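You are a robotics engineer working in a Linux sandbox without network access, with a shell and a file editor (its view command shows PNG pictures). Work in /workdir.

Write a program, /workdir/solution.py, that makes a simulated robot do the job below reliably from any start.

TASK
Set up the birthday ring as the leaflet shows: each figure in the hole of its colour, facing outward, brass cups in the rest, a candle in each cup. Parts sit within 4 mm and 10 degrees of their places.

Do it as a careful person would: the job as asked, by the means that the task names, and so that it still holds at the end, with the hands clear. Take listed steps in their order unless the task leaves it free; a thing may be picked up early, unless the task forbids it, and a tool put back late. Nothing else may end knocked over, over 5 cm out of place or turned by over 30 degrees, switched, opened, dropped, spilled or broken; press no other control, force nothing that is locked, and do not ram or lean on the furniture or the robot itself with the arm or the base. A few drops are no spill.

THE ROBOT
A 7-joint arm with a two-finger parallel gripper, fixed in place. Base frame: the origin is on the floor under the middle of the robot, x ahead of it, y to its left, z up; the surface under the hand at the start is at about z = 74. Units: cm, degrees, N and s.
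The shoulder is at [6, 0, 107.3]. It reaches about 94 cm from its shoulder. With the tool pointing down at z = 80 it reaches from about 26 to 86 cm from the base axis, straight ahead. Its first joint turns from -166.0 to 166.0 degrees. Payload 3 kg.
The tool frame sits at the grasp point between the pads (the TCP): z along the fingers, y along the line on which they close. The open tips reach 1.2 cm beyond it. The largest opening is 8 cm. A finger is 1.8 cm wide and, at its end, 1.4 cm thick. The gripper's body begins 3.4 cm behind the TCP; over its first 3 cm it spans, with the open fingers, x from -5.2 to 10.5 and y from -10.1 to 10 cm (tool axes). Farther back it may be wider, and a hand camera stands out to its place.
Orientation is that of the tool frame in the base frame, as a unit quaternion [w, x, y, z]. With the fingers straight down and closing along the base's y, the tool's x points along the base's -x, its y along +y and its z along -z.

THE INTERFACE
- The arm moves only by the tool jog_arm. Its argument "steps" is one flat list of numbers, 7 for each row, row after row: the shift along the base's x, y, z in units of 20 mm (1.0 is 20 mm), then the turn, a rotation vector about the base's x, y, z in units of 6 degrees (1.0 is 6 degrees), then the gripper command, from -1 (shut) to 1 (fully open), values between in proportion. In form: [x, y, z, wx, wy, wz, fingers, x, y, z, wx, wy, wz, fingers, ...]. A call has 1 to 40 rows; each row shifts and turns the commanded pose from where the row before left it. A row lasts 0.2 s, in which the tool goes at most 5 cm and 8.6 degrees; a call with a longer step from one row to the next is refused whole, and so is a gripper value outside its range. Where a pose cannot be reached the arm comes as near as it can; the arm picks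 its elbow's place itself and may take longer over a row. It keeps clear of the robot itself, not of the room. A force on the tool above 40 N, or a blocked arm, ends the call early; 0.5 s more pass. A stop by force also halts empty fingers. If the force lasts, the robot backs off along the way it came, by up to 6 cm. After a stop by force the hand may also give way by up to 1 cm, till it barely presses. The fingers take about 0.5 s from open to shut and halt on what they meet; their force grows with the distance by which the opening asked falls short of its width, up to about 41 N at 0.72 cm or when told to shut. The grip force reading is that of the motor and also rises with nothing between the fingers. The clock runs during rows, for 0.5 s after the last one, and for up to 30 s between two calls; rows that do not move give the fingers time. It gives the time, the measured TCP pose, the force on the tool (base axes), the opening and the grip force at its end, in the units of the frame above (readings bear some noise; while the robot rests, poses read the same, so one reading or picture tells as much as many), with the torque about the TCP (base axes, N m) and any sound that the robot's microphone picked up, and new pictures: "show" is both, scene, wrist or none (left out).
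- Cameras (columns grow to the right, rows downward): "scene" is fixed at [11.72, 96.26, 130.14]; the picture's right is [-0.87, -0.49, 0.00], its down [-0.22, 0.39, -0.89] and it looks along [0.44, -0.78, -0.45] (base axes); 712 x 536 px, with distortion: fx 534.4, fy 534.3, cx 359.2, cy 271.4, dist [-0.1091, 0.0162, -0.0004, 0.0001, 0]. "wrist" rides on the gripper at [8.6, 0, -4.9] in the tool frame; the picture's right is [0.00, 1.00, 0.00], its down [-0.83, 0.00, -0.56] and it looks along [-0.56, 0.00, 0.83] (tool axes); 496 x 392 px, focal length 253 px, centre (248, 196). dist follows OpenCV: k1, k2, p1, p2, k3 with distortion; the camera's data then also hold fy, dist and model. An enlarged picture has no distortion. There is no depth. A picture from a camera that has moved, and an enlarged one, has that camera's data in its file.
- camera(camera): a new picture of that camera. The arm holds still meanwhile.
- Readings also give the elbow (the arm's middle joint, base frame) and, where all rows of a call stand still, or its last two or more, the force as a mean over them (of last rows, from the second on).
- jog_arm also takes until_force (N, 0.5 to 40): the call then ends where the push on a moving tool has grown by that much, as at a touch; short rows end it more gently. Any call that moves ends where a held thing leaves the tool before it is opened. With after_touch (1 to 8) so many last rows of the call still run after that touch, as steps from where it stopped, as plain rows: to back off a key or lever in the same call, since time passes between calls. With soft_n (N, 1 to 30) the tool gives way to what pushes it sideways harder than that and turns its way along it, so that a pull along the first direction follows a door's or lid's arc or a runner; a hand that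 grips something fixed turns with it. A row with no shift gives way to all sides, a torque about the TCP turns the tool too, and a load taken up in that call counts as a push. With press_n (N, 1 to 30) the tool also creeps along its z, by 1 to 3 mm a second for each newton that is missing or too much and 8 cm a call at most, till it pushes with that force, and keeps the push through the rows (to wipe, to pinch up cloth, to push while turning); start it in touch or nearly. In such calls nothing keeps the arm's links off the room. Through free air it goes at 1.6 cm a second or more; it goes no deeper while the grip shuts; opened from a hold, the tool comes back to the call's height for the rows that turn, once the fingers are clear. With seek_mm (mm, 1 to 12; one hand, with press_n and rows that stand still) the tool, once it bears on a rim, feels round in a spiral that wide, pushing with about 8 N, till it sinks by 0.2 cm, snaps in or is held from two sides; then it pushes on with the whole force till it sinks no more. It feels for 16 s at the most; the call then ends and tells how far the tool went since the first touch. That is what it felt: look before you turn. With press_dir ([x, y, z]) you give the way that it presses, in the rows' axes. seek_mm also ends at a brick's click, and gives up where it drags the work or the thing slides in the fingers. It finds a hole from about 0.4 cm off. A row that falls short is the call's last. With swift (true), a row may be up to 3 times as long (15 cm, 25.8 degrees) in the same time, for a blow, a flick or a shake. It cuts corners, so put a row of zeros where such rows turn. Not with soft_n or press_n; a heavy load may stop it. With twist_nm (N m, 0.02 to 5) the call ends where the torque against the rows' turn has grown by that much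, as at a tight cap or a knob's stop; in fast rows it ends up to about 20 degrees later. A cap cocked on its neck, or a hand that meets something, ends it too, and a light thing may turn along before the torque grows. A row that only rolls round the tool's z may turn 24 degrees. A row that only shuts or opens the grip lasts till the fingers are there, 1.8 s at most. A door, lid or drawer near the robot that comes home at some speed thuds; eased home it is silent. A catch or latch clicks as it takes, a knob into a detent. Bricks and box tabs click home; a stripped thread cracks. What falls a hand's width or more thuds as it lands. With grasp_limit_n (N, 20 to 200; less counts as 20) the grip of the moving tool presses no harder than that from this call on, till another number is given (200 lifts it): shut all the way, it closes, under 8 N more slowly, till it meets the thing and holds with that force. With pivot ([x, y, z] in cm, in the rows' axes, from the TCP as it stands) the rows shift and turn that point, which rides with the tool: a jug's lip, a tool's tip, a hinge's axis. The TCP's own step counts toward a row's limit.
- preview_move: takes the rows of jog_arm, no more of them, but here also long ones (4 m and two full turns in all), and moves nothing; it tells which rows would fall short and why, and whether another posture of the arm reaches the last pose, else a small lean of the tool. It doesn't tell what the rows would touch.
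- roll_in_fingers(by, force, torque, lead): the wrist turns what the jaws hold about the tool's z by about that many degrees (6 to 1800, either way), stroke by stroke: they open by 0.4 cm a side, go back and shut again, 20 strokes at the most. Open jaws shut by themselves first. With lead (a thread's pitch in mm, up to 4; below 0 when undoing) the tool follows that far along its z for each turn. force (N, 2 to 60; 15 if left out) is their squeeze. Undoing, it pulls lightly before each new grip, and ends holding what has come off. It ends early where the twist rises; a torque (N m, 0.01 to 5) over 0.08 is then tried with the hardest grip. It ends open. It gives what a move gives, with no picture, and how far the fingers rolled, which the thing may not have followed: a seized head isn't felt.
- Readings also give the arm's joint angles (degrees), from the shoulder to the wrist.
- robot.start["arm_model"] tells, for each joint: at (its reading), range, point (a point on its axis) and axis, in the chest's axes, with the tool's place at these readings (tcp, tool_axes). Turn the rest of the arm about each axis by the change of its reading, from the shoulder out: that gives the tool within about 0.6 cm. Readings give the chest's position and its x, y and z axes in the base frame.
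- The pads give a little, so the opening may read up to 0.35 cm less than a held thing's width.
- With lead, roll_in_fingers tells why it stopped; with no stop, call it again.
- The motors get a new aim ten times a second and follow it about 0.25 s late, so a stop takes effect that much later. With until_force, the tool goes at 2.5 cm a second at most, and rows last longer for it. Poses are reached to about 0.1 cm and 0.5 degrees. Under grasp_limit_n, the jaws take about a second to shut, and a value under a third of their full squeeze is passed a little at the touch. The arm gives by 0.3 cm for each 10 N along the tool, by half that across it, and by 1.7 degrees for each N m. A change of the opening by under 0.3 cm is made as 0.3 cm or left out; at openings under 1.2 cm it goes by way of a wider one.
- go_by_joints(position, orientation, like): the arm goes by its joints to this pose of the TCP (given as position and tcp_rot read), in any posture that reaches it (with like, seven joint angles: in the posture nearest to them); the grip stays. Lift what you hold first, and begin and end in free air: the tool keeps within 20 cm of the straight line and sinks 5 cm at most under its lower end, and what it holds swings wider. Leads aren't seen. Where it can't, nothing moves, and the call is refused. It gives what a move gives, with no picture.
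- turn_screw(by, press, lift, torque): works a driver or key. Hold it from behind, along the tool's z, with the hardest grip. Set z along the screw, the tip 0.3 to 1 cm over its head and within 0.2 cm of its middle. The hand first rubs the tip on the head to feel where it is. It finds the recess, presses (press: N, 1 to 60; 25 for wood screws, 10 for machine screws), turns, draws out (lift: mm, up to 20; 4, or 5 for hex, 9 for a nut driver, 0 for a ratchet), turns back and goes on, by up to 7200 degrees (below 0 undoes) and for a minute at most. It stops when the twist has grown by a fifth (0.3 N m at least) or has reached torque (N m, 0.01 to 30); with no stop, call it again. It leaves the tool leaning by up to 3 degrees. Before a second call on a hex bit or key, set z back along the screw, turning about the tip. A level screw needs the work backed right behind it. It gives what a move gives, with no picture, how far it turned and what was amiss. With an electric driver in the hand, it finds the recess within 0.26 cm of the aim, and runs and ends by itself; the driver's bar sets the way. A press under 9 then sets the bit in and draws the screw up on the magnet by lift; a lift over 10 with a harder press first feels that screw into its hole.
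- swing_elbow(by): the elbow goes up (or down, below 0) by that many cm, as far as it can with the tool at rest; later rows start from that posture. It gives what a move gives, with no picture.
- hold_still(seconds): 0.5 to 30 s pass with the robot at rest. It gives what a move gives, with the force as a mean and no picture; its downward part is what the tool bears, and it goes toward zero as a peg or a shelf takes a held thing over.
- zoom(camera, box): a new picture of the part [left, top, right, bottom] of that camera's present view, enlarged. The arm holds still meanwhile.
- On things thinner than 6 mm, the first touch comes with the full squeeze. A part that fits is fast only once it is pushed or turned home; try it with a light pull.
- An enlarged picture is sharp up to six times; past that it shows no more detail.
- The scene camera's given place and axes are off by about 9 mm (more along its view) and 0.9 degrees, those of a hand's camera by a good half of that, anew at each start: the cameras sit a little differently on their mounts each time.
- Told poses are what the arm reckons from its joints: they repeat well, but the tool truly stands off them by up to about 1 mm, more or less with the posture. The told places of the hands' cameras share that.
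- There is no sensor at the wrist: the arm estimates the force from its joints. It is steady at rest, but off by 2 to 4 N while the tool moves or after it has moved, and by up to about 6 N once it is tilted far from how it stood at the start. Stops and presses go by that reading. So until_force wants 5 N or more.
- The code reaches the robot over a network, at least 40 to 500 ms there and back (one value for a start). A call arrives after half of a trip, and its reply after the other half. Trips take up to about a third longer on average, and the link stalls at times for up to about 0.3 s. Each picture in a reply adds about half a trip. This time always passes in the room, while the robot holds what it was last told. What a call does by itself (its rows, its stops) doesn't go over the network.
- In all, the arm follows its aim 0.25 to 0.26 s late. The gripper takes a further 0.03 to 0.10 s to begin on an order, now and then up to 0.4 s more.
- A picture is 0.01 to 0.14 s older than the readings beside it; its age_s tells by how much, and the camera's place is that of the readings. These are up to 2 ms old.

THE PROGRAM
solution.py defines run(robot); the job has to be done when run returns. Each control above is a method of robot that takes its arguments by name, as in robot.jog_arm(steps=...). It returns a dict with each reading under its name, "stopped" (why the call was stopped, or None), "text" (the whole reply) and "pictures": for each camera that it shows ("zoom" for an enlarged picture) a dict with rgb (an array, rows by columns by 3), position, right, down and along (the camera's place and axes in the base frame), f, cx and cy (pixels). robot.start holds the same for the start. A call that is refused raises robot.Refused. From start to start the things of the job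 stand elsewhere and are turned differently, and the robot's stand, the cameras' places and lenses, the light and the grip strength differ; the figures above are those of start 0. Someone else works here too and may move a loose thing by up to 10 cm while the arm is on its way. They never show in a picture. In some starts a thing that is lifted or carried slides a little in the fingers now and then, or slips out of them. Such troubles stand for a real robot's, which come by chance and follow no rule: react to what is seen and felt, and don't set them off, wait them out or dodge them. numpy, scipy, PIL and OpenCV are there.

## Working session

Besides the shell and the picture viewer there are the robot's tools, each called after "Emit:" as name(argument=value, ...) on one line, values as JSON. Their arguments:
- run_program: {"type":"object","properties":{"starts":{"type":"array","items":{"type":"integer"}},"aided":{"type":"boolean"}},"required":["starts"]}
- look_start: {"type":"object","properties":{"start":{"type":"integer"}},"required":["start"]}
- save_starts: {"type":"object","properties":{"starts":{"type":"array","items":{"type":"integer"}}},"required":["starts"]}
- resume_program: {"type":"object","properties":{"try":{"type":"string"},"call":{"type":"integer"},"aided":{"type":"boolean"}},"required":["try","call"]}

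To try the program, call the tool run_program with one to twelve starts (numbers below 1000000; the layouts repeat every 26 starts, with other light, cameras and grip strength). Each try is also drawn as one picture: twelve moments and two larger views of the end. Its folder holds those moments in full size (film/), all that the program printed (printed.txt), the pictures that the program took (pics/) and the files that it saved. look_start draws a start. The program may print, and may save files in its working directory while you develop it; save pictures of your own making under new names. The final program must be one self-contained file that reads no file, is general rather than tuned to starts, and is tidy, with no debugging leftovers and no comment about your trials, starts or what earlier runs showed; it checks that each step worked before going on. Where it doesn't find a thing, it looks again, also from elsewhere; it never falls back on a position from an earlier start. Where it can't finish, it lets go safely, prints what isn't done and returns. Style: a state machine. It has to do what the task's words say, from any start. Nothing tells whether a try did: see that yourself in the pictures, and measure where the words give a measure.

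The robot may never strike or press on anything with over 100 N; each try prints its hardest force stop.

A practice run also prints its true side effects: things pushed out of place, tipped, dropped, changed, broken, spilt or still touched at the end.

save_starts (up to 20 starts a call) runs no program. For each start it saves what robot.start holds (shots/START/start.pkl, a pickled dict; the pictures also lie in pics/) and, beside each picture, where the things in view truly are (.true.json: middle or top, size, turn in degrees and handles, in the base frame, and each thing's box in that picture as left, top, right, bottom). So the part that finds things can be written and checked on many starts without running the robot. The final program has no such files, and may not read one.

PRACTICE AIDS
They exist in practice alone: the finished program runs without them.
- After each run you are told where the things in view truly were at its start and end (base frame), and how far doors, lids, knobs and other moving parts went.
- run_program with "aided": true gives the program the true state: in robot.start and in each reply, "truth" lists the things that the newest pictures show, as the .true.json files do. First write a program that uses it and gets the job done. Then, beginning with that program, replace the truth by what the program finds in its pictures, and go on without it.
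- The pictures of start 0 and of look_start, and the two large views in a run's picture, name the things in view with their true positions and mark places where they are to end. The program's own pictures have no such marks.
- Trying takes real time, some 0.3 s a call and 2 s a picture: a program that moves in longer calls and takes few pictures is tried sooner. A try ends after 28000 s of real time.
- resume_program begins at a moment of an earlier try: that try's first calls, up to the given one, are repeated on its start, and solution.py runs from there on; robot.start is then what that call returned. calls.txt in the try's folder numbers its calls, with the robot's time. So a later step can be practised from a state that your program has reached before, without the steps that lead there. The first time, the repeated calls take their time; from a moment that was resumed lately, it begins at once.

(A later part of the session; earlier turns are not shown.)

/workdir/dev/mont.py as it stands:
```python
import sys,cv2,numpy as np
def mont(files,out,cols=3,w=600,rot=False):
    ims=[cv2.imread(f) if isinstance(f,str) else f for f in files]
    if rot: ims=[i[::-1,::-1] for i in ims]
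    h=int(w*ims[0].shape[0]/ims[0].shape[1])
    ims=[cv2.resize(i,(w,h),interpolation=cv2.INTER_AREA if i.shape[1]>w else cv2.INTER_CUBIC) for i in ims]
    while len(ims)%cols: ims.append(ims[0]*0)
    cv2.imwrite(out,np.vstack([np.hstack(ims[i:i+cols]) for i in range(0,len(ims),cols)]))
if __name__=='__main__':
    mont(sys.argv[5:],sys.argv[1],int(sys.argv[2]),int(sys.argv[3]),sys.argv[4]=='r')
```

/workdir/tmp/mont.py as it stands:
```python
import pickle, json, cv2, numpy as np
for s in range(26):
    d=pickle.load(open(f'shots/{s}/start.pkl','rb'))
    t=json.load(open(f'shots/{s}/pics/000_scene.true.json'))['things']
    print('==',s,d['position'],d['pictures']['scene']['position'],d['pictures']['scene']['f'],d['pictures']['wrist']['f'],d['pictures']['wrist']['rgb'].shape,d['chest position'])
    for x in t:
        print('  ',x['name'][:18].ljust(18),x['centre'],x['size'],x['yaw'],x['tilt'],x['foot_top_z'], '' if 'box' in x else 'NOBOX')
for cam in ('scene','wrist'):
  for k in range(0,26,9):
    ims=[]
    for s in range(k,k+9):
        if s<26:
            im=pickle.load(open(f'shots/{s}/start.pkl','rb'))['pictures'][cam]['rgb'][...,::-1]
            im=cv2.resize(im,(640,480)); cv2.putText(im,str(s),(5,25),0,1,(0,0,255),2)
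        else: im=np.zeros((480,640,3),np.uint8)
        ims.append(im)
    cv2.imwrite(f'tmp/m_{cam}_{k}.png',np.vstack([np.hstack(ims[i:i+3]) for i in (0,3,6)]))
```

```bash
cd /workdir && ls -la . src dev && cat src/00_head.py src/10_shapes.py
```

```text
.:
total 48
drwxr-xr-x  9 agent agent 4096 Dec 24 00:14 .
drwxr-xr-x 22 root  root  4096 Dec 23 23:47 ..
drwxr-xr-x  2 agent agent 4096 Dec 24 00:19 dev
drwxr-xr-x  2 agent agent 4096 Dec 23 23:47 pics
drwxr-xr-x 11 agent agent 4096 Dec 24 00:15 runs
drwxr-xr-x 28 agent agent 4096 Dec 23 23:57 shots
-rw-r--r--  1 agent agent 8719 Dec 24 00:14 solution.py
drwxr-xr-x  2 agent agent 4096 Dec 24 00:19 src
drwxr-xr-x  3 agent agent 4096 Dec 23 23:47 start0
drwxr-xr-x  2 agent agent 4096 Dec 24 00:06 tmp

dev:
total 48
drwxr-xr-x 2 agent agent 4096 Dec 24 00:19 .
drwxr-xr-x 9 agent agent 4096 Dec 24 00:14 ..
-rw-r--r-- 1 agent agent 1733 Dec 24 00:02 base.py
-rw-r--r-- 1 agent agent 4072 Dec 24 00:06 cal0.py
-rw-r--r-- 1 agent agent 2082 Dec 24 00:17 colstat.py
-rw-r--r-- 1 agent agent 1018 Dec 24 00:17 common.py
-rw-r--r-- 1 agent agent  584 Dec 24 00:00 mont.py
-rw-r--r-- 1 agent agent 1574 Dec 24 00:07 rect.py
-rw-r--r-- 1 agent agent 3702 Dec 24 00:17 shapefit.py
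-rw-r--r-- 1 agent agent 1242 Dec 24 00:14 survey0.py
-rw-r--r-- 1 agent agent  978 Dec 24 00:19 t_survey.py
-rw-r--r-- 1 agent agent 1088 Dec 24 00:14 wrap.py

src:
total 52
drwxr-xr-x 2 agent agent  4096 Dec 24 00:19 .
drwxr-xr-x 9 agent agent  4096 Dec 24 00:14 ..
-rw-r--r-- 1 agent agent  2905 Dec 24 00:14 00_head.py
-rw-r--r-- 1 agent agent  9343 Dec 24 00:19 10_shapes.py
-rw-r--r-- 1 agent agent  5765 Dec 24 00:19 20_view.py
-rw-r--r-- 1 agent agent 15767 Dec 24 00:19 30_fit.py
-rw-r--r-- 1 agent agent  3484 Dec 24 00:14 40_kin.py
"""Sets up the birthday ring in the leaflet's order: five figures, four cups, four candles.

The hand camera is calibrated on the ring and the table is surveyed. A state machine then takes
one part at a time: it measures it, grips it, measures it again in the fingers, sets it into its
hole and checks it there. A part that cannot go straight in is first put down somewhere handier.
Lengths are in cm, angles in degrees; poses are 4 x 4 matrices in the base frame.
"""
import itertools

import cv2
import numpy as np
from scipy.ndimage import gaussian_filter1d
from scipy.optimize import least_squares
from scipy.spatial.transform import Rotation

X, Y, Z = np.eye(3)
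inv = np.linalg.inv
norm = np.linalg.norm


class Trouble(Exception):
    """A step did not work out."""


# ---------------------------------------------------------------------------------- geometry

def turn(axis, angle):
    """The pose that turns about an axis through the origin."""
    pose = np.eye(4)
    pose[:3, :3] = cv2.Rodrigues(np.asarray(axis, float) * np.radians(angle))[0]
    return pose


def shift(offset):
    """The pose that shifts by an offset."""
    pose = np.eye(4)
    pose[:3, 3] = offset
    return pose


def frame(axes, origin):
    """The pose with these three (nearly square) axes and this origin."""
    pose = shift(origin)
    pose[:3, :3] = Rotation.from_matrix(np.array(axes).T).as_matrix()
    return pose


def apply(pose, points):
    return np.asarray(points) @ pose[:3, :3].T + pose[:3, 3]


def nudged(pose, change):
    """The pose shifted by change[:3] and turned about its origin by change[3:], in base axes."""
    moved = turn(change[3:], 1) @ pose
    moved[:3, 3] = pose[:3, 3] + change[:3]
    return moved


def difference(pose, origin):
    """The change that nudges origin into pose."""
    spin = Rotation.from_matrix(pose[:3, :3] @ origin[:3, :3].T).as_rotvec(degrees=True)
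    return np.r_[pose[:3, 3] - origin[:3, 3], spin]


def unit(vectors):
    return vectors / (norm(vectors, axis=-1, keepdims=True) + 1e-12)


def heading(vector):
    return np.degrees(np.arctan2(vector[..., 1], vector[..., 0]))


def direction(angle):
    angle = np.radians(angle)
    return np.stack([np.cos(angle), np.sin(angle), 0 * angle], -1)


def wrapped(angle, period=360):
    return (angle + period / 2) % period - period / 2


def lean(pose):
    """How far the pose's z axis is from pointing straight up."""
    return np.degrees(np.arccos(np.clip(pose[..., 2, 2], -1, 1)))


def circle(count):
    return direction(np.arange(count) * 360 / count)


def grid(*axes):
    return np.stack(np.meshgrid(*axes, indexing="ij"), -1).reshape(-1, len(axes)).astype(float)


def span(low, high, step):
    return np.linspace(low, high, int(np.ceil(abs(high - low) / step)) + 1)


FINGERS_DOWN = turn(Y, 180)
CAMERA_IN_TOOL = frame([Y, [-0.8269, 0, -0.5623], [-0.5623, 0, 0.8269]], [8.6, 0, -4.94])
# ---------------------------------------------------------------------------------- shapes

def along_edges(starts, ends, step):
    """Points along straight edges, and the edges' directions there."""
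    edges = ends - starts
    counts = np.maximum(1, np.round(norm(edges, axis=1) / step)).astype(int)
    index = np.repeat(np.arange(len(edges)), counts)
    share = (np.arange(len(index)) - (np.cumsum(counts) - counts)[index] + 0.5) / counts[index]
    return starts[index] + share[:, None] * edges[index], unit(edges)[index]


def behind(boxes, eye, points, margin=0.12):
    """Which points are hidden from eye by boxes, each given by two opposite corners."""
    walls = (boxes + [[-margin], [margin]] - eye)[:, :, None] / (points - eye + 1e-9)
    entry, leave = walls.min(1).max(-1), walls.max(1).min(-1)
    return ((entry < leave) & (entry < 1) & (leave > 0)).any(0)


class Shape:
    """A solid: a body turned about z, from (radius, z) pairs, and a plate, from an (x, z) outline."""

    def __init__(self, name, colour, profile=(), outline=(), thickness=1.19, step=0.3):
        self.name, self.colour, self.step = name, colour, step
        self.profile = np.array(profile, float).reshape(-1, 2)
        self.outline = np.array(outline, float).reshape(-1, 2)
        self.round = not len(self.outline)
        self.rims = self.profile[:, 0, None, None] * circle(32) + self.profile[:, 1, None, None] * Z
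        edges = [(self.rims.reshape(-1, 3), np.tile(np.cross(Z, circle(32)), (len(self.rims), 1)))]
        skin = [along_edges(self.rims[:-1, ::3].reshape(-1, 3), self.rims[1:, ::3].reshape(-1, 3), 0.5)[0]]
        corners = np.insert(self.outline, 1, 0, axis=1)
        half = thickness / 2
        self.layers = np.array([corners - half * Y, corners + half * Y])
        if not self.round:
            edges += [along_edges(layer, np.roll(layer, -1, 0), step) for layer in self.layers]
            edges.append(along_edges(*self.layers, step / 2))
            polygon = self.outline.astype(np.float32)
            face = grid(*[span(values.min(), values.max(), 2 * step) for values in self.outline.T])
            face = np.array([p for p in face if cv2.pointPolygonTest(polygon, p.tolist(), False) >= 0])
            skin += [np.insert(face, 1, side, axis=1) for side in (-half, half)]
            border = along_edges(corners, np.roll(corners, -1, 0), 2 * step)[0]
            skin += [np.vstack([corners, border]) + side * Y for side in span(-half, half, 2 * step)]
        self.points, self.tangents = (np.vstack(part) for part in zip(*edges))
        self.cloud = np.vstack(skin + [self.rims[:, ::2].reshape(-1, 3)])
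        self.middle = (self.cloud.min(0) + self.cloud.max(0)) / 2
        self.radius = norm(self.cloud - self.middle, axis=1).max()
        self.height = self.cloud[:, 2].max()
        pieces = list(np.hstack([self.rims[:-1], self.rims[1:]])) + [self.layers.reshape(-1, 3)] * (not self.round)
        self.boxes = np.array([(piece.min(0), piece.max(0)) for piece in pieces])

    def hides(self, eye, points):
        return behind(self.boxes, eye, points)

    def draw(self, canvas, project):
        """Fills the silhouette in; project turns the shape's points into pixels."""
        rims, layers = (np.round(np.clip(project(points), -2e4, 2e4) * 16).astype(np.int32)
                        for points in (self.rims, self.layers))
        sides = np.concatenate([layers, np.roll(layers, -1, 1)]).swapaxes(0, 1)
        for points in itertools.chain(np.hstack([rims[:-1], rims[1:]]), np.ascontiguousarray(sides)):
            cv2.fillConvexPoly(canvas, cv2.convexHull(points), 1, shift=4)
        for layer in () if self.round else layers:
            cv2.fillPoly(canvas, [layer], 1, shift=4)
        return canvas

    def contour(self, eye):
        """Points on the silhouette as seen from eye, with the directions that lead out of it."""
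        (radius, height), (widening, rise) = self.profile[:-1].T, np.diff(self.profile, axis=0).T
        cosine = (radius + widening / (rise + 1e-9) * (eye[2] - height)) / norm(eye[:2])
        points, tangents = [self.points], [self.tangents]
        for side in (-1, 1):
            grazed = abs(cosine) < 1
            out = direction(heading(eye) + side * np.degrees(np.arccos(cosine[grazed])))
            low, high = (end[grazed, :1] * out + end[grazed, 1:] * Z
                         for end in (self.profile[:-1], self.profile[1:]))
            for whole, more in zip((points, tangents), along_edges(low, high, self.step * 0.6)):
                whole.append(more)
        points, tangents = np.vstack(points), np.vstack(tangents)
        outward = unit(np.cross(tangents, points - eye))
        ahead = unit(self.middle - eye)
        right = unit(np.cross(ahead, [0.01, 0.02, 1]))
        axes = np.array([right, np.cross(ahead, right), ahead]).T
        focal = 260 * norm(self.middle - eye) / self.radius

        def project(places):
            local = (places - eye) @ axes
            return local[..., :2] / np.maximum(local[..., 2:], 0.5) * focal + 320

        canvas = self.draw(np.zeros((640, 640), np.uint8), project)
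        reach = outward * 2.2 / focal * norm(points - eye, axis=1, keepdims=True)
        outer, inner = (canvas[tuple(np.clip(np.round(project(points + side * reach)), 0, 639).astype(int).T[::-1])]
                        .astype(int) for side in (1, -1))
        edge = outer != inner
        return points[edge], (outward * (inner - outer)[:, None])[edge]


class RingShape(Shape):
    """The ring, with its origin in the middle of its top and its x axis through the blue hole."""

    COLOURS = ("blue", None, "red", None, "green", "yellow", None, "pink", None)
    HOLES = 10 * circle(9)
    INNER, OUTER, THICKNESS = 7.5, 12.5, 2.06

    def __init__(self):
        radii = span(self.INNER, self.OUTER, 0.3)
        super().__init__("ring", None, [(self.OUTER, -self.THICKNESS), (self.OUTER, 0)])
        self.cloud = (radii[:, None, None] * circle(240)).reshape(-1, 3)
        self.middle = np.zeros(3)
        circles = [(hole, 0.86, 16) for hole in self.HOLES] + [(0, self.INNER, 40), (0, self.OUTER, 60)]
        circles += [(hole, 1.975, 32) for hole, colour in zip(self.HOLES, self.COLOURS) if colour]
        self.points = np.vstack([centre + radius * circle(count) for centre, radius, count in circles])
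        self.tangents = np.cross(Z, np.vstack([circle(count) for _, _, count in circles]))

    def contour(self, eye):
        return self.points, unit(np.cross(self.tangents, self.points - eye))

    def hides(self, eye, points):
        crossing = norm((eye + (points - eye) * eye[2] / (eye[2] - points[:, 2:]))[:, :2], axis=1)
        return (points[:, 2] < 0.1) & (crossing > self.INNER - 0.1) & (crossing < self.OUTER + 0.1)


class Thing:
    """A shape at a pose. A part that sits in the ring knows its hole."""

    def __init__(self, shape, pose):
        self.shape, self.pose, self.hole = shape, pose, None

    @property
    def middle(self):
        return apply(self.pose, self.shape.middle)

    @property
    def cloud(self):
        return apply(self.pose, self.shape.cloud)


def mirrored(half):
    return list(half) + [(-x, z) for x, z in reversed(half) if x > 1e-6]


def arc(x, z, radius, first, last, count):
    return [(x + radius * dx, z + radius * dz) for dx, dz, _ in direction(np.linspace(first, last, count))]


def slab(name, length, width, height):
    return Shape(name, None, (), mirrored([(length / 2, 0), (length / 2, height)]), width, step=0.25)


FOOT = [(0.835, 0), (0.835, 1.4), (1.245, 1.4), (1.245, 1.76)]
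STAR = Shape("star", "yellow", FOOT, mirrored(
    [(0.5, 1.76), (0.5, 3.05), (1.44, 2.54), (1.12, 4.18), (2.34, 5.29), (0.69, 5.48), (0, 6.99)]))
TREE = Shape("tree", "green", FOOT, mirrored(
    [(0.6, 1.76), (0.6, 2.78), (2.25, 2.78), (0.84, 4.79), (1.65, 4.79), (0, 7.8)]))
HEART = Shape("heart", "pink", FOOT, mirrored([(0.46, 1.76)] + arc(1.11, 5.22, 1.28, -30, 135, 10) + [(0, 5.85)]))
TOADSTOOL = Shape("toadstool", "red", FOOT, mirrored([(0.88, 1.76), (0.6, 4.06)] + arc(0, 4.06, 2.37, 0, 90, 8)))
NUMBER = Shape("number", "blue", FOOT, [  # it reads rightly from its -y side
    (0.81, 1.76), (0.81, 3.31), (1.61, 3.31), (1.61, 4.31), (0.81, 4.31), (0.81, 7.9), (-0.28, 7.9),
    (-2.59, 4.34), (-2.59, 3.31), (-0.28, 3.31), (-0.28, 1.76)])
CUP = Shape("cup", "brass", [(0.835, 0), (0.835, 1.42), (1.36, 1.42), (1.645, 1.69), (1.62, 1.74),
                             (0.9, 1.74), (0.9, 3.12)])
CANDLE = Shape("candle", "wax", [(0.55, 0), (0.62, 0.1), (0.625, 7.7), (0.53, 8.46), (0.17, 8.97)])
FIGURES = (STAR, TREE, HEART, TOADSTOOL, NUMBER)
PARTS = {**dict.fromkeys(FIGURES, 1), CANDLE: 4, CUP: 4}
RING = RingShape()
LEAFLET = Shape("leaflet", None, (), [(0, 0), (19.3, 0), (18.6, 26.5)], thickness=42, step=0.25)
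PEG = 1.4  # length of a figure's or a cup's peg
CUP_FLOOR = 1.7  # height at which a candle stands in its cup
BLOCK_FLOOR = 0.5  # height at which a part stands in a hole of a block


def finger_boxes(opening):
    """The pads and the fingers behind them, in the tool frame."""
    one = np.array([[(-0.9, 0, -0.6), (0.9, 1.4, 1.2)], [(-1, 0.6, -1.5), (1, 2.1, -0.6)],
                    [(-1.05, 1.1, -3.4), (1.05, 2.7, -1.5)]]) + opening / 2 * Y
    return np.vstack([one, np.sort(one * [1, -1, 1], axis=1)])
```

```bash
cd /workdir && cat src/20_view.py src/40_kin.py
```

```text
# ---------------------------------------------------------------------------------- pictures

COLOURS = {  # ranges of hue and of saturation
    "blue": (200, 240, 0.3, 2), "green": (85, 155, 0.22, 2), "red": (-6, 15, 0.42, 2),
    "pink": (-45, -5, 0.2, 2), "yellow": (39.5, 66, 0.46, 2), "brass": (24, 58, 0.69, 2),
    "wax": (32.5, 62, 0.48, 0.86), "brown": (19, 33, 0.3, 0.72), "teal": (160, 198, 0.3, 2),
    "grey": (-360, 360, -1, 0.25)}


class View:
    """A picture of the hand camera. Its mount is the camera's true pose in the told one."""

    def __init__(self, picture, mount, gains, opening):
        self.rgb, self.opening, self.tints = picture["rgb"], opening, {}
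        self.hsv = cv2.cvtColor(cv2.GaussianBlur(self.rgb * np.float32(gains / 255), (0, 0), 0.7), cv2.COLOR_RGB2HSV)
        self.size = np.array(self.rgb.shape[1::-1])
        self.focal, self.centre = picture["f"], np.array([picture["cx"], picture["cy"]]) - 0.5
        self.told = frame([picture["right"], picture["down"], picture["along"]], picture["position"])
        self.tool = self.told @ inv(CAMERA_IN_TOOL)
        self.pose = self.told @ mount
        self.contrast = cv2.cvtColor(self.rgb.astype(np.float32) / 255, cv2.COLOR_RGB2Lab) * np.float32([0.6, 1, 1])

    @property
    def eye(self):
        return self.pose[:3, 3]

    def depth(self, points):
        return np.maximum((points - self.eye) @ self.pose[:3, 2], 0.5)

    def project(self, points):
        across = (points - self.eye) @ self.pose[:3, :2]
        return across * (self.focal / self.depth(points))[..., None] + self.centre

    def on_level(self, pixels, height):
        """Where the rays through these pixels meet a level plane."""
        rays = (np.asarray(pixels) - self.centre) / self.focal @ self.pose[:3, :2].T + self.pose[:3, 2]
        return self.eye + rays * (height - self.eye[2]) / np.minimum(rays[..., 2:], -0.01)

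    def frames(self, pixels, border=3):
        return ((pixels >= border) & (pixels <= self.size - 1 - border)).all(-1)

    def shows(self, points, things=()):
        """Which points are in the picture, and hidden neither by the fingers nor by these things."""
        seen = self.frames(self.project(points), 5)
        to_tool = inv(self.tool)
        seen &= ~behind(finger_boxes(self.opening), apply(to_tool, self.eye), apply(to_tool, points))
        rays = unit(points - self.eye)
        for thing in things:
            if (norm(np.cross(rays, thing.middle - self.eye), axis=1) < thing.shape.radius + 0.5).any():
                to_thing = inv(thing.pose)
                seen &= ~thing.shape.hides(apply(to_thing, self.eye), apply(to_thing, points))
        return seen

    def tint(self, colour):
        """How surely each pixel has the colour, from 0 to 1."""
        if colour not in self.tints:
            first, last, palest, fullest = COLOURS[colour]
            hue, saturation = self.hsv[..., 0], self.hsv[..., 1]
            within = np.minimum(((last - first) / 2 - abs(wrapped(hue - (first + last) / 2))) / 4,
                                np.minimum(saturation - palest, fullest - saturation) / 0.1)
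            self.tints[colour] = np.clip(0.5 + within, 0, 1)
        return self.tints[colour]

    def silhouette(self, things):
        canvas = np.zeros(self.rgb.shape[:2], np.uint8)
        for thing in things:
            thing.shape.draw(canvas, lambda points: self.project(apply(thing.pose, points)))
        return canvas

    def outline(self, shape, pose, things):
        """The visible points of a shape's contour, and their outward directions."""
        centre = apply(pose, shape.middle)
        if not self.frames(self.project(centre), -1.5 * shape.radius * self.focal / self.depth(centre)):
            return np.empty((2, 0, 3))
        points, outward = shape.contour(apply(inv(pose), self.eye))
        points, outward = apply(pose, points), outward @ pose[:3, :3].T
        seen = self.shows(points, things)
        return points[seen], outward[seen]

    def edges(self, points, outward, reach, colour=None):
        """Looks for an edge across each point, within reach (cm), or for the end of a colour.

        Returns the offsets to it in pixels (nan where there is none), and by how many pixels a
        point goes that way for each cm along the base's axes.
        """
        pixels = self.project(points)
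        slopes = np.stack([self.project(points + 0.01 * axis) - pixels for axis in (X, Y, Z)], 1) * 100
        tangents = np.einsum("ni,nij->nj", np.cross(outward, points - self.eye), slopes)
        normals = unit(tangents[:, ::-1] * [-1, 1])
        width = max(2.0, reach * self.focal / np.median(self.depth(points)))
        offsets = np.arange(-np.ceil(width) - 2, width + 2.1, 0.5)
        lines = pixels[:, None] + normals[:, None] * offsets[:, None]
        if colour:
            strength = -30 * gaussian_filter1d(sample(self.tint(colour), lines), 2, axis=1, order=1)
        else:
            strength = norm(gaussian_filter1d(sample(self.contrast, lines), 1.4, axis=1, order=1), axis=2)
        before, here, after = strength[:, :-2], strength[:, 1:-1], strength[:, 2:]
        peaks = (here >= before) & (here > after) & (here > 0.7) & (abs(offsets[1:-1]) <= width)
        best = np.arange(len(points)), (peaks * here / (1 + (offsets[1:-1] / width) ** 2)).argmax(1)
        fine = 0.25 * (before - after)[best] / ((before - 2 * here + after)[best] - 1e-6)
        return np.where(peaks[best], offsets[1:-1][best[1]] + fine, np.nan), np.einsum("nij,nj->ni", slopes, normals)


def sample(picture, pixels):
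    """The picture's values at a table of pixel positions."""
    return cv2.remap(picture, pixels.astype(np.float32), None, cv2.INTER_LINEAR, borderMode=cv2.BORDER_REPLICATE)
# ---------------------------------------------------------------------------------- kinematics

class Kinematics:
    """The arm with its elbow up and its wrist bent one way, for many poses at once."""

    MOVING = [0, 1, 3, 4, 5, 6]

    def __init__(self, start):
        model = start["arm_model"]
        chest = frame(start["chest axes"], start["chest position"])
        self.rest = np.array(model["at"])
        self.points = apply(chest, model["point"])
        self.axes = unit(np.array(model["axis"]) @ chest[:3, :3].T)
        self.tool = chest @ frame(model["tool_axes"], model["tcp"])
        self.shoulder = self.points[0]
        self.low, self.high = (np.array(model["range"]) + [4, -4]).T
        self.low[3], self.low[5] = 31, 8  # short of a straight elbow and a straight wrist

    def forward(self, joints):
        """Tool poses, and each joint's point and axis, for rows of joint angles."""
        angles = np.radians(joints - self.rest)[..., None, None]
        pose = np.tile(np.eye(4), (len(joints), 1, 1))
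        step = pose.copy()
        points, axes = np.empty((2, len(joints), 7, 3))
        for i, (point, axis) in enumerate(zip(self.points, self.axes)):
            points[:, i] = pose[:, :3, :3] @ point + pose[:, :3, 3]
            axes[:, i] = pose[:, :3, :3] @ axis
            cross = np.cross(np.eye(3), axis)
            step[:, :3, :3] = (np.eye(3) + np.sin(angles[:, i]) * cross
                               + (1 - np.cos(angles[:, i])) * (cross @ cross))
            step[:, :3, 3] = point - step[:, :3, :3] @ point
            pose = pose @ step
        return pose @ self.tool, points, axes

    def solve(self, targets, near=None):
        """Joint angles for tool poses and which of them are reached; near continues a posture."""
        targets = np.asarray(targets)
        low, high = self.low.copy(), self.high.copy()
        low[6], high[6] = -np.inf, np.inf
        if near is None:
            joints = np.tile([0.0, 30, 0, 100, 0, 60, 0], (len(targets), 1))
            joints[:, 0] = heading(targets[:, :3, 3] - 20 * targets[:, :3, 2] - self.shoulder)
            spin = np.arctan2(-targets[:, 1, 0] - targets[:, 0, 1], targets[:, 1, 1] - targets[:, 0, 0])
            joints[:, 6] = joints[:, 0] - np.degrees(spin)
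        else:
            joints = np.array(np.broadcast_to(near, (len(targets), 7)))
        busy = np.arange(len(targets))
        for _ in range(25):
            poses, points, axes = self.forward(joints[busy])
            spin = Rotation.from_matrix(targets[busy, :3, :3] @ poses[:, :3, :3].swapaxes(1, 2))
            error = np.hstack([targets[busy, :3, 3] - poses[:, :3, 3], 20 * spin.as_rotvec()])
            slopes = np.dstack([np.cross(axes, poses[:, None, :3, 3] - points), 20 * axes])[:, self.MOVING]
            step = np.linalg.solve(slopes @ slopes.swapaxes(1, 2) + 0.3 * np.eye(6), slopes @ error[..., None])
            step = np.degrees(step[..., 0])
            joints[np.ix_(busy, self.MOVING)] += step / np.maximum(1, abs(step).max(1, keepdims=True) / 25)
            joints = np.clip(joints, low, high)
            busy = busy[norm(error, axis=1) > 0.03]
            if not len(busy):
                break
        middle = (self.low[6] + self.high[6]) / 2
        if near is None:
            joints[:, 6] = middle + wrapped(joints[:, 6] - middle)
        reached = abs(joints[:, 6] - middle) < self.high[6] - middle - 4
        reached[busy] = False
        return joints, reached
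```

```bash
cd /workdir && cat src/30_fit.py
```

```text
# ---------------------------------------------------------------------------------- fitting

RESTING = np.array([3, 3, 0.04, 0.4, 0.4, 40])  # how far a pose may give: shifts, then turns
FREE = np.array([3, 3, 2, 30, 30, 40])


def robust_step(slopes, offsets, scales, weights, pull, stiffness):
    """The change that explains most offsets, against a spring that draws it towards pull."""
    change = np.zeros(slopes.shape[1])
    for widening in (3, 2, 1.4, 1, 1):
        weighted = slopes.T * weights / (1 + ((offsets - slopes @ change) / (widening * scales)) ** 2) ** 2
        change = np.linalg.solve(weighted @ slopes + stiffness, weighted @ offsets + stiffness @ pull)
    return change


def edge_terms(view, shape, pose, things, reach, colour=None):
    """Contour points with an edge near them: points, gradients, offsets, tolerances and weights."""
    points, outward = view.outline(shape, pose, things)
    if len(points) < 8:
        return None
    offsets, gradients = view.edges(points, outward, reach, colour)
    found = np.isfinite(offsets)
    if colour and shape in FIGURES:
        found &= apply(inv(pose), points)[:, 2] > PEG - 0.05
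    pixels_per_cm = norm(gradients, axis=1)
    weights = 25 / max(len(points), 50) / (0.3 + 0.008 * pixels_per_cm) ** 2
    return [values[found] for values in (points, gradients, offsets, 0.6 + 0.35 * reach * pixels_per_cm, weights)]


def fit(shape, guess, views, things, slack=RESTING, reach=0.8, pivot=None):
    """Moves a shape onto its contours in the views. Slack counts in the axes of pivot."""
    pivot = shift(apply(guess, shape.middle)) if pivot is None else pivot
    axes = np.kron(np.eye(2), pivot[:3, :3])
    stiffness = axes @ np.diag(1 / np.square(slack)) @ axes.T
    stages = [(r, shape.colour) for r in (1.4, 1.0, 0.8, 0.6, 0.4, 0.3) if r <= reach]
    moved, relative = pivot, inv(pivot) @ guess
    for stage in stages + [(0.2, None), (0.12, None), (0.06, None)]:
        terms = list(filter(None, (edge_terms(view, shape, moved @ relative, things, *stage) for view in views)))
        if not terms:
            break
        points, gradients, *rest = map(np.concatenate, zip(*terms))
        slopes = np.hstack([gradients, np.radians(np.cross(points - moved[:3, 3], gradients))])
        moved = nudged(moved, robust_step(slopes, *rest, difference(pivot, moved), stiffness))
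    return moved @ relative


def support(shape, pose, views, things, least=30):
    """The share of a shape's visible contour that the views bear out; nan if too little is in view."""
    votes = []
    for view in views:
        points, outward = view.outline(shape, pose, things)
        if len(points) < 8:
            continue
        offsets, gradients = view.edges(points, outward, 0.25)
        good = abs(offsets) < 0.7 + 0.045 * norm(gradients, axis=1)
        if shape.colour:
            inside = view.project(points[:, None] - outward[:, None] * np.array([[0.12], [0.25], [0.4]]))
            bare = (apply(inv(pose), points)[:, 2] < PEG) & (shape in FIGURES)
            good &= bare | (sample(view.tint(shape.colour), inside).max(1) > 0.3)
        votes.extend(good)
    return np.mean(votes) if len(votes) >= least else np.nan


def resting_turns(shape):
    """The ways in which a part rests on a level surface, from the best (upright) to the worst."""
    if shape is CUP:
        tilts = (0, 64.4, 117.6, 180)
    elif shape is CANDLE:
        tilts = (0, 90)
    else:
        flat = 90 + np.degrees(np.arctan2(0.65, shape.height - FOOT[-1][1]))
        tilts = (0, flat, -flat) if shape is NUMBER else (0, flat)
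    return [turn(X, tilt) for tilt in tilts]


def odd_turns(shape):
    """Ways in which a part may lean on something or lie on its edge."""
    if shape.round:
        return [turn(X, tilt) for tilt in (20, 45, 70, 90, 110, 145)]
    return [turn(X, tilt) for tilt in (-115, -70, 70, 115)] + [turn(Y, tilt) for tilt in (-120, -70, 70, 120, 180)]


def settled(shape, orientation, level):
    """The pose in which a shape, so turned, touches the level with its middle over the origin."""
    middle = apply(orientation, shape.middle)
    return shift([-middle[0], -middle[1], level - apply(orientation, shape.cloud)[:, 2].min()]) @ orientation


def guesses(shape, view, explained, stances):
    """For each patch of a shape's colour, the stances that cover it best, as (score, pose, pixel)."""
    mask = cv2.morphologyEx(np.uint8(view.tint(shape.colour) > 0.5) & ~explained, cv2.MORPH_OPEN, np.ones((3, 3)))
    _, labels, boxes, centres = cv2.connectedComponentsWithStats(cv2.morphologyEx(mask, cv2.MORPH_CLOSE, np.ones((3, 3))))
    for label in range(1, len(boxes)):
        scale = view.depth(view.on_level(centres[label], stances[0][2, 3])) / view.focal
        if not 2 < boxes[label, 4] * scale ** 2 < 70:
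            continue
        zoom = 6 * scale
        pad = int(9 * shape.radius)
        corner = boxes[label, :2] - pad / zoom
        patch = cv2.warpAffine(np.float32(labels == label), np.c_[np.eye(2), -corner] * zoom,
                               tuple(int(side * zoom) + 2 * pad + 1 for side in boxes[label, 2:4]))
        ranked = []
        for stance in stances:
            height = apply(stance, shape.middle)[2]
            pose = shift(view.on_level(centres[label], height) * [1, 1, 0]) @ stance
            stencil = shape.draw(np.zeros((2 * pad + 1,) * 2, np.uint8),
                                 lambda points: (view.project(apply(pose, points)) - centres[label]) * zoom + pad)
            halo = cv2.dilate(stencil, np.ones((7, 7)))
            _, score, _, spot = cv2.minMaxLoc(cv2.matchTemplate(patch, np.float32(2 * stencil) - halo, cv2.TM_CCORR))
            pixel = corner + (np.array(spot) + pad) / zoom
            ranked.append((score / stencil.sum(), shift(view.on_level(pixel, height) * [1, 1, 0]) @ stance, pixel))
        yield from sorted(ranked, key=lambda guess: -guess[0])[:2 if shape.round else 4]


def search(shape, count, views, world, odd=False):
    """Looks for up to count more parts of a shape, and adds them to the world."""
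    turns = odd_turns(shape) + resting_turns(shape) if odd else resting_turns(shape)
    stances = []
    for orientation in turns:
        upright = abs(orientation[2, 2]) > 0.999
        level = world.table + (1 if odd else BLOCK_FLOOR * (shape is CANDLE and upright))
        full = 360 if not upright or shape is NUMBER else 1 if shape.round else 180
        stances += [settled(shape, turn(Z, yaw) @ orientation, level) for yaw in range(0, full, 18)]
    candidates = []
    for view in views:
        explained = cv2.dilate(view.silhouette(world.parts), np.ones((5, 5)))
        candidates += [guess for guess in guesses(shape, view, explained, stances) if guess[0] > 0.35]
    results = []
    for _, pose, _ in sorted(candidates, key=lambda guess: -guess[0])[:30 + 15 * count]:
        middle = apply(pose, shape.middle)
        if world.has_room(shape, pose) and sum(norm(apply(p, shape.middle) - middle) < 2.5 for _, p in results) < 8:
            for _ in range(1 + odd):
                pose = fit(shape, pose, views, world.things, FREE if odd else RESTING, 1.4 if odd else 0.8)
            results.append((np.nan_to_num(support(shape, pose, views, world.things)), pose))
    for score, pose in sorted(results, key=lambda result: -result[0]):
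        if count and score > 0.66 and world.has_room(shape, pose):
            note('found', shape.name, score, apply(pose, shape.middle), lean(pose), heading(pose[:3, 0]), odd)
            world.parts.append(Thing(shape, pose))
            count -= 1
        elif world.has_room(shape, pose) and score > 0.45: note('  passed', shape.name, score, apply(pose, shape.middle), lean(pose))


def spot_ring(view, height):
    """The ring's pose from the pattern of its coloured holes in one view, or None."""
    marks = []
    for hole, colour in zip(RING.HOLES, RING.COLOURS):
        if colour:
            outlines = cv2.findContours(np.uint8(view.tint(colour) > 0.5), cv2.RETR_EXTERNAL, cv2.CHAIN_APPROX_NONE)[0]
            for outline in outlines:
                flat = np.float32(view.on_level(outline[:, 0], height)[:, :2])
                centre, radius = cv2.minEnclosingCircle(flat)
                if 1.4 < radius < 2.7 and cv2.contourArea(flat) > 2.2 * radius ** 2:
                    marks.append((hole, np.array([*centre, height])))
    best, most = None, 2.5
    for (hole, place), (other_hole, other_place) in itertools.combinations(marks, 2):
        spin = turn(Z, heading(other_place - place) - heading(other_hole - hole))
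        pose = shift((place + other_place - apply(spin, hole + other_hole)) / 2) @ spin
        misses = np.array([norm(apply(pose, h) - p) for h, p in marks])
        score = (1 - misses[misses < 1.5] / 10).sum()
        if score > most:
            best, most = pose, score
    return best


def calibrate(views, height):
    """The camera's mount and the ring's pose that agree with views of the ring from several sides."""
    sightings = []
    for view in views:
        ring = spot_ring(view, height)
        if ring is not None:
            ring = fit(RING, ring, [view], (), [3, 3, 3, 3, 3, 9], 0.6)
            if support(RING, ring, [view], ()) > 0.6:
                sightings.append((view, ring, view.project(apply(ring, RING.HOLES))))
    if len(sightings) < 4:
        raise Trouble("the ring was seen from too few sides")
    first = sightings[0][1]

    def poses(values):
        return nudged(np.eye(4), values[:6]), shift(values[6:9]) @ turn(Z, values[9])

    def misses(values):
        mount, ring = poses(values)
        for view in views:
            view.pose = view.told @ mount
        return np.ravel([view.project(apply(ring, RING.HOLES)) - seen for view, _, seen in sightings])

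    best = least_squares(misses, np.r_[np.zeros(6), first[:3, 3], heading(first[:3, 0])], loss="soft_l1", f_scale=0.5)
    note('calibration', len(sightings), best.x, np.mean(abs(best.fun)), abs(best.fun).max())
    if np.median(abs(misses(best.x))) > 1:
        raise Trouble("the views of the ring do not agree")
    return poses(best.x)


def colour_gains(views, ring):
    """Gains for red, green and blue that give the ring's bare wood its usual colour."""
    bare = apply(ring @ turn(Z, 20), RING.HOLES)
    wood = np.median(np.vstack([sample(view.rgb, view.project(bare)[None])[0] for view in views]), axis=0)
    gains = np.array([1, 0.84, 0.625]) / wood
    return gains / gains[1]


def find_leaflet(views, ring, table):
    """The pose at which the leaning sheet stands out best from its surroundings, or None."""
    up = unit(np.array([18.6, 0, 26.5]))
    border = np.array([y * Y for y in span(-19, 19, 3.5)] + [s * 21 * Y + h * up for s in (-1, 1) for h in (3, 7, 11, 15)])
    inward = np.where(border[:, 2:] > 0, -np.sign(border[:, 1:2]) * Y, up)
    whiteness = [np.log(20 + np.float32(cv2.morphologyEx(view.rgb.min(2), cv2.MORPH_CLOSE, np.ones((21, 21)))))
                 for view in views]

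    def scores(places, width):
        along, across = direction(places[:, 2])[:, None], direction(places[:, 2] + 90)[:, None]
        sides = [places[:, None] * [1, 1, 0] + p[:, :1] * along + p[:, 1:2] * across + (p[:, 2:] + table) * Z
                 for p in (border + width * inward, border - width * inward)]
        total, count = 0, 0
        for view, white in zip(views, whiteness):
            inner, outer = (view.project(side) for side in sides)
            seen = view.frames(inner) & view.frames(outer)
            total += seen * np.clip(sample(white, inner) - sample(white, outer), -0.3, 0.3)
            count += seen
        return (total / np.maximum(count, 1)).mean(1)

    places = grid(span(-40, 40, 2.5), span(-40, 40, 2.5), span(-56, 56, 7)) + [*ring[:2, 3], heading(ring[:3, 3])]
    for width in (2.0, 1.0, 0.5, 0.25):
        rated = scores(places, width)
        best = places[rated > rated.max() - 0.003]
        best = best[norm(best - np.median(best, axis=0), axis=1).argmin()]
        places = best + grid(*[span(-1, 1, 0.25)] * 3) * [width, width, 3 * width]
    note('leaflet', best, rated.max())
    return shift([*best[:2], table]) @ turn(Z, best[2]) if rated.max() > 0.08 else None


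def mosaic(views, colour, cells, height):
    """Which cells of a level grid have the colour in most views that frame them."""
    votes = 0
    for view in views:
        pixels = view.project(cells + height * Z)
        votes += view.frames(pixels) * (sample(view.tint(colour), pixels) - 0.45)
    return np.uint8(votes > 0)


def find_slabs(views, name, colour, height, cells, table):
    """Box-like things of a colour and a height that lie on the table."""
    disc = cv2.getStructuringElement(cv2.MORPH_ELLIPSE, (7, 7))
    top, foot = (cv2.morphologyEx(mosaic(views, colour, cells, table + level), cv2.MORPH_CLOSE, disc)
                 for level in (height, 0))
    solid = cv2.morphologyEx(top & foot, cv2.MORPH_OPEN, disc, iterations=2)
    for outline in cv2.findContours(solid, cv2.RETR_LIST, cv2.CHAIN_APPROX_NONE)[0]:
        flat = np.float32(cells[outline[:, 0, 1], outline[:, 0, 0], :2])
        centre, sides, angle = cv2.minAreaRect(flat)
        if max(sides) < 27 and min(sides) < 18 and cv2.contourArea(flat) > 60:
            note(name, np.array(centre), np.array(sides), angle)
            yield Thing(slab(name, sides[0] + 0.3, sides[1] + 0.3, height), shift([*centre, table]) @ turn(Z, angle))


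class World:
    """What is known to be on the table."""

    def __init__(self, ring):
        self.ring = Thing(RING, ring)
        self.table = ring[2, 3] - RING.THICKNESS
        self.parts, self.fixtures = [], []
        self.spots = np.empty((0, 3))

    @property
    def things(self):
        return [self.ring] + self.fixtures + self.parts

    def besides(self, *left_out):
        return [thing for thing in self.things if thing not in left_out]

    def missing(self, shape):
        return PARTS[shape] - sum(part.shape is shape for part in self.parts)

    def has_room(self, shape, pose):
        """Whether a part could be there: on the table, apart from the others, not behind the leaflet."""
        middle = apply(pose, shape.middle)
        if not -0.5 < apply(pose, shape.cloud)[:, 2].min() - self.table < 3:
            return False
        if any(thing.shape is LEAFLET and (abs(apply(inv(thing.pose), middle)[:2] - [30, 0]) < [29, 21]).all()
               for thing in self.fixtures):
            return False
        return all(norm(part.middle - middle) > 2 for part in self.parts)

    def chart(self, views):
        """Finds the leaflet, the blocks and the present, and spots well inside the bare table top."""
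        side = span(-70, 70, 0.5)
        cells = grid(side, side, [0]).reshape(len(side), -1, 3) + self.ring.middle * [1, 1, 0]
        leaflet = find_leaflet(views, self.ring.pose, self.table)
        self.fixtures = [] if leaflet is None else [Thing(LEAFLET, leaflet)]
        self.fixtures += find_slabs(views, "block", "brown", 2.05, cells, self.table)
        self.fixtures += find_slabs(views, "present", "teal", 7.1, cells, self.table)
        bare = cv2.erode(mosaic(views, "grey", cells, self.table), np.ones((3, 3)))
        _, labels, boxes, _ = cv2.connectedComponentsWithStats(bare)
        if len(boxes) > 1:
            room = cv2.distanceTransform(np.uint8(labels == 1 + boxes[1:, 4].argmax()), cv2.DIST_L2, 3) / 2
            self.spots = cells[::10, ::10][room[::10, ::10] > 6]

    def complete(self, views):
        """Searches the views for the parts that are missing."""
        for odd in (False, True):
            for shape in PARTS:
                if self.missing(shape):
                    search(shape, self.missing(shape), views, self, odd)
```

```bash
cd /workdir && cat dev/wrap.py dev/common.py dev/t_survey.py dev/survey0.py
```

```text
# ==== development wrapper ====
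import pickle as _pk, time as _tm, builtins as _bi
_run = run
class _Proxy:
    def __init__(s, r):
        s._r = r; s.Refused = r.Refused; s.start = r.start; s._f = open('log.pkl', 'wb'); _pk.dump(('start', {}, r.start), s._f); s._n = 0
    def __getattr__(s, name):
        def call(**kw):
            try:
                out = getattr(s._r, name)(**kw)
            except s._r.Refused as e:
                _pk.dump((name, kw, str(e)), s._f); s._f.flush(); note('REFUSED', name, e); raise
            s._n += 1
            _pk.dump((name, kw, out), s._f); s._f.flush()
            return out
        return call
_px = None
def note(*a):
    with np.printoptions(precision=2, suppress=True, linewidth=200), open('notes.txt', 'a') as f:
        _bi.print('[%d]' % (_px._n if _px else 0), *[round(float(x), 2) if isinstance(x, (float, np.floating)) else x for x in a], file=f)
def run(robot):
    global _px
    _px = _Proxy(robot); t = _tm.time()
    try:
        _run(_px)
    finally:
        note('real', _tm.time() - t, 'cpu', _tm.process_time())
import sys,pickle,json,glob,time,os; sys.path.insert(0,'dev')
from mont import mont
def note(*a): pass
for _f in sorted(glob.glob('src/*.py')): exec(compile(open(_f).read(),_f,'exec'))
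np.set_printoptions(suppress=True,precision=2,linewidth=200)
def load(run):
    f=open(glob.glob('runs/'+run)[0]+'/log.pkl','rb'); out=[]
    while True:
        try: out.append(pickle.load(f))
        except EOFError: return out
def truths(L):
    out=[]
    for l in L:
        if isinstance(l[2],dict):
            for t in l[2].get('truth',[]):
                if not any(o['name']==t['name'] and norm(np.subtract(o['centre'],t['centre']))<1 for o in out): out.append(t)
    return out
def overlay(v,things,k=1):
    im=cv2.resize(v.rgb[...,::-1],None,fx=k,fy=k,interpolation=cv2.INTER_CUBIC)
    for s,A in things:
        a,b=s.contour(apply(inv(A),v.eye))
        for u in v.project(apply(A,a)):
            if abs(u).max()<3000: cv2.circle(im,tuple(np.round(((u+.5)*k-.5)*8).astype(int)),7,(255,255,0),-1,16,3)
    return im
exec(open('dev/common.py').read())
def note(*a):
    if a[0]!='found': print(*[round(float(x),2) if isinstance(x,(float,np.floating)) else x for x in a])
    else: SC.append(a[2])
for s in map(int,sys.argv[1:]):
    SC=[];t0=time.time()
    L=load(f'008_start{s}'); T=truths(L); pics=[l[2]['pictures']['zoom'] for l in L if l[0]=='zoom']
    vs=[View(p,np.eye(4),np.ones(3),8) for p in pics]
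    mount,ring=calibrate(vs,76); g=colour_gains(vs[:3],ring); print(s,g,time.time()-t0)
    vs=[View(p,mount,g,8) for p in pics[-11:]]
    w=World(ring); w.chart(vs); t1=time.time(); w.complete(vs); print('times',t1-t0,time.time()-t1,len(w.spots),len(w.parts))
    print([(t['name'],t['centre'][:2],t['yaw']) for t in T if t['size'][0]>19])
    for p,sc in zip(w.parts,SC):
        t=min(T,key=lambda t:norm(t['centre']-p.middle)); print(p.shape.name[:4],'%.2f'%sc,(p.middle-t['centre'])[:2],'' if p.shape.round else round(wrapped(heading(p.pose[:3,0])-t['yaw'])),end='; ')
    print()
def aimed(target, distance, yaw, pitch):
    cam = turn(Z, yaw) @ turn(Y, pitch) @ FINGERS_DOWN @ CAMERA_IN_TOOL
    cam[:3, 3] = target - distance * cam[:3, 2]
    return cam @ inv(CAMERA_IN_TOOL)
def run(robot):
    k = Kinematics(robot.start)
    c = np.array(robot.start['truth'][0]['centre']) + Z
    az = heading(c - k.shoulder); foot = k.shoulder * [1, 1, 0] + 74 * Z
    def go(T, box):
        q, ok = k.solve([T])
        if not ok[0]: note('noik', T[:3, 3], q[0]); return
        try:
            r = robot.go_by_joints(position=T[:3, 3].tolist(), orientation=np.roll(Rotation.from_matrix(T[:3, :3]).as_quat(), 1).tolist(), like=q[0].tolist())
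        except robot.Refused: return
        note(r['time'], T[:3, 3], q[0].round(), (r['joint angles'] - q[0]).round(), r['stopped'])
        robot.zoom(camera='wrist', box=box)
    B = [64, 0, 432, 290]
    for yaw, pitch, d in ((0, 5, 34), (-85, 10, 32), (85, 10, 32), (165, 35, 32)):
        go(aimed(c + 3 * direction(az + yaw), d, az + yaw, pitch), [103, 55, 393, 284])
    for a in (45, 27, 9, -9, -27, -45):
        go(aimed(foot + 80 * direction(az + a), 44, az + a, 0), B)
    for a in (-48, -24, 0, 24, 48):
        go(aimed(foot + 54 * direction(az + a), 40, az + a, 10), B)
```

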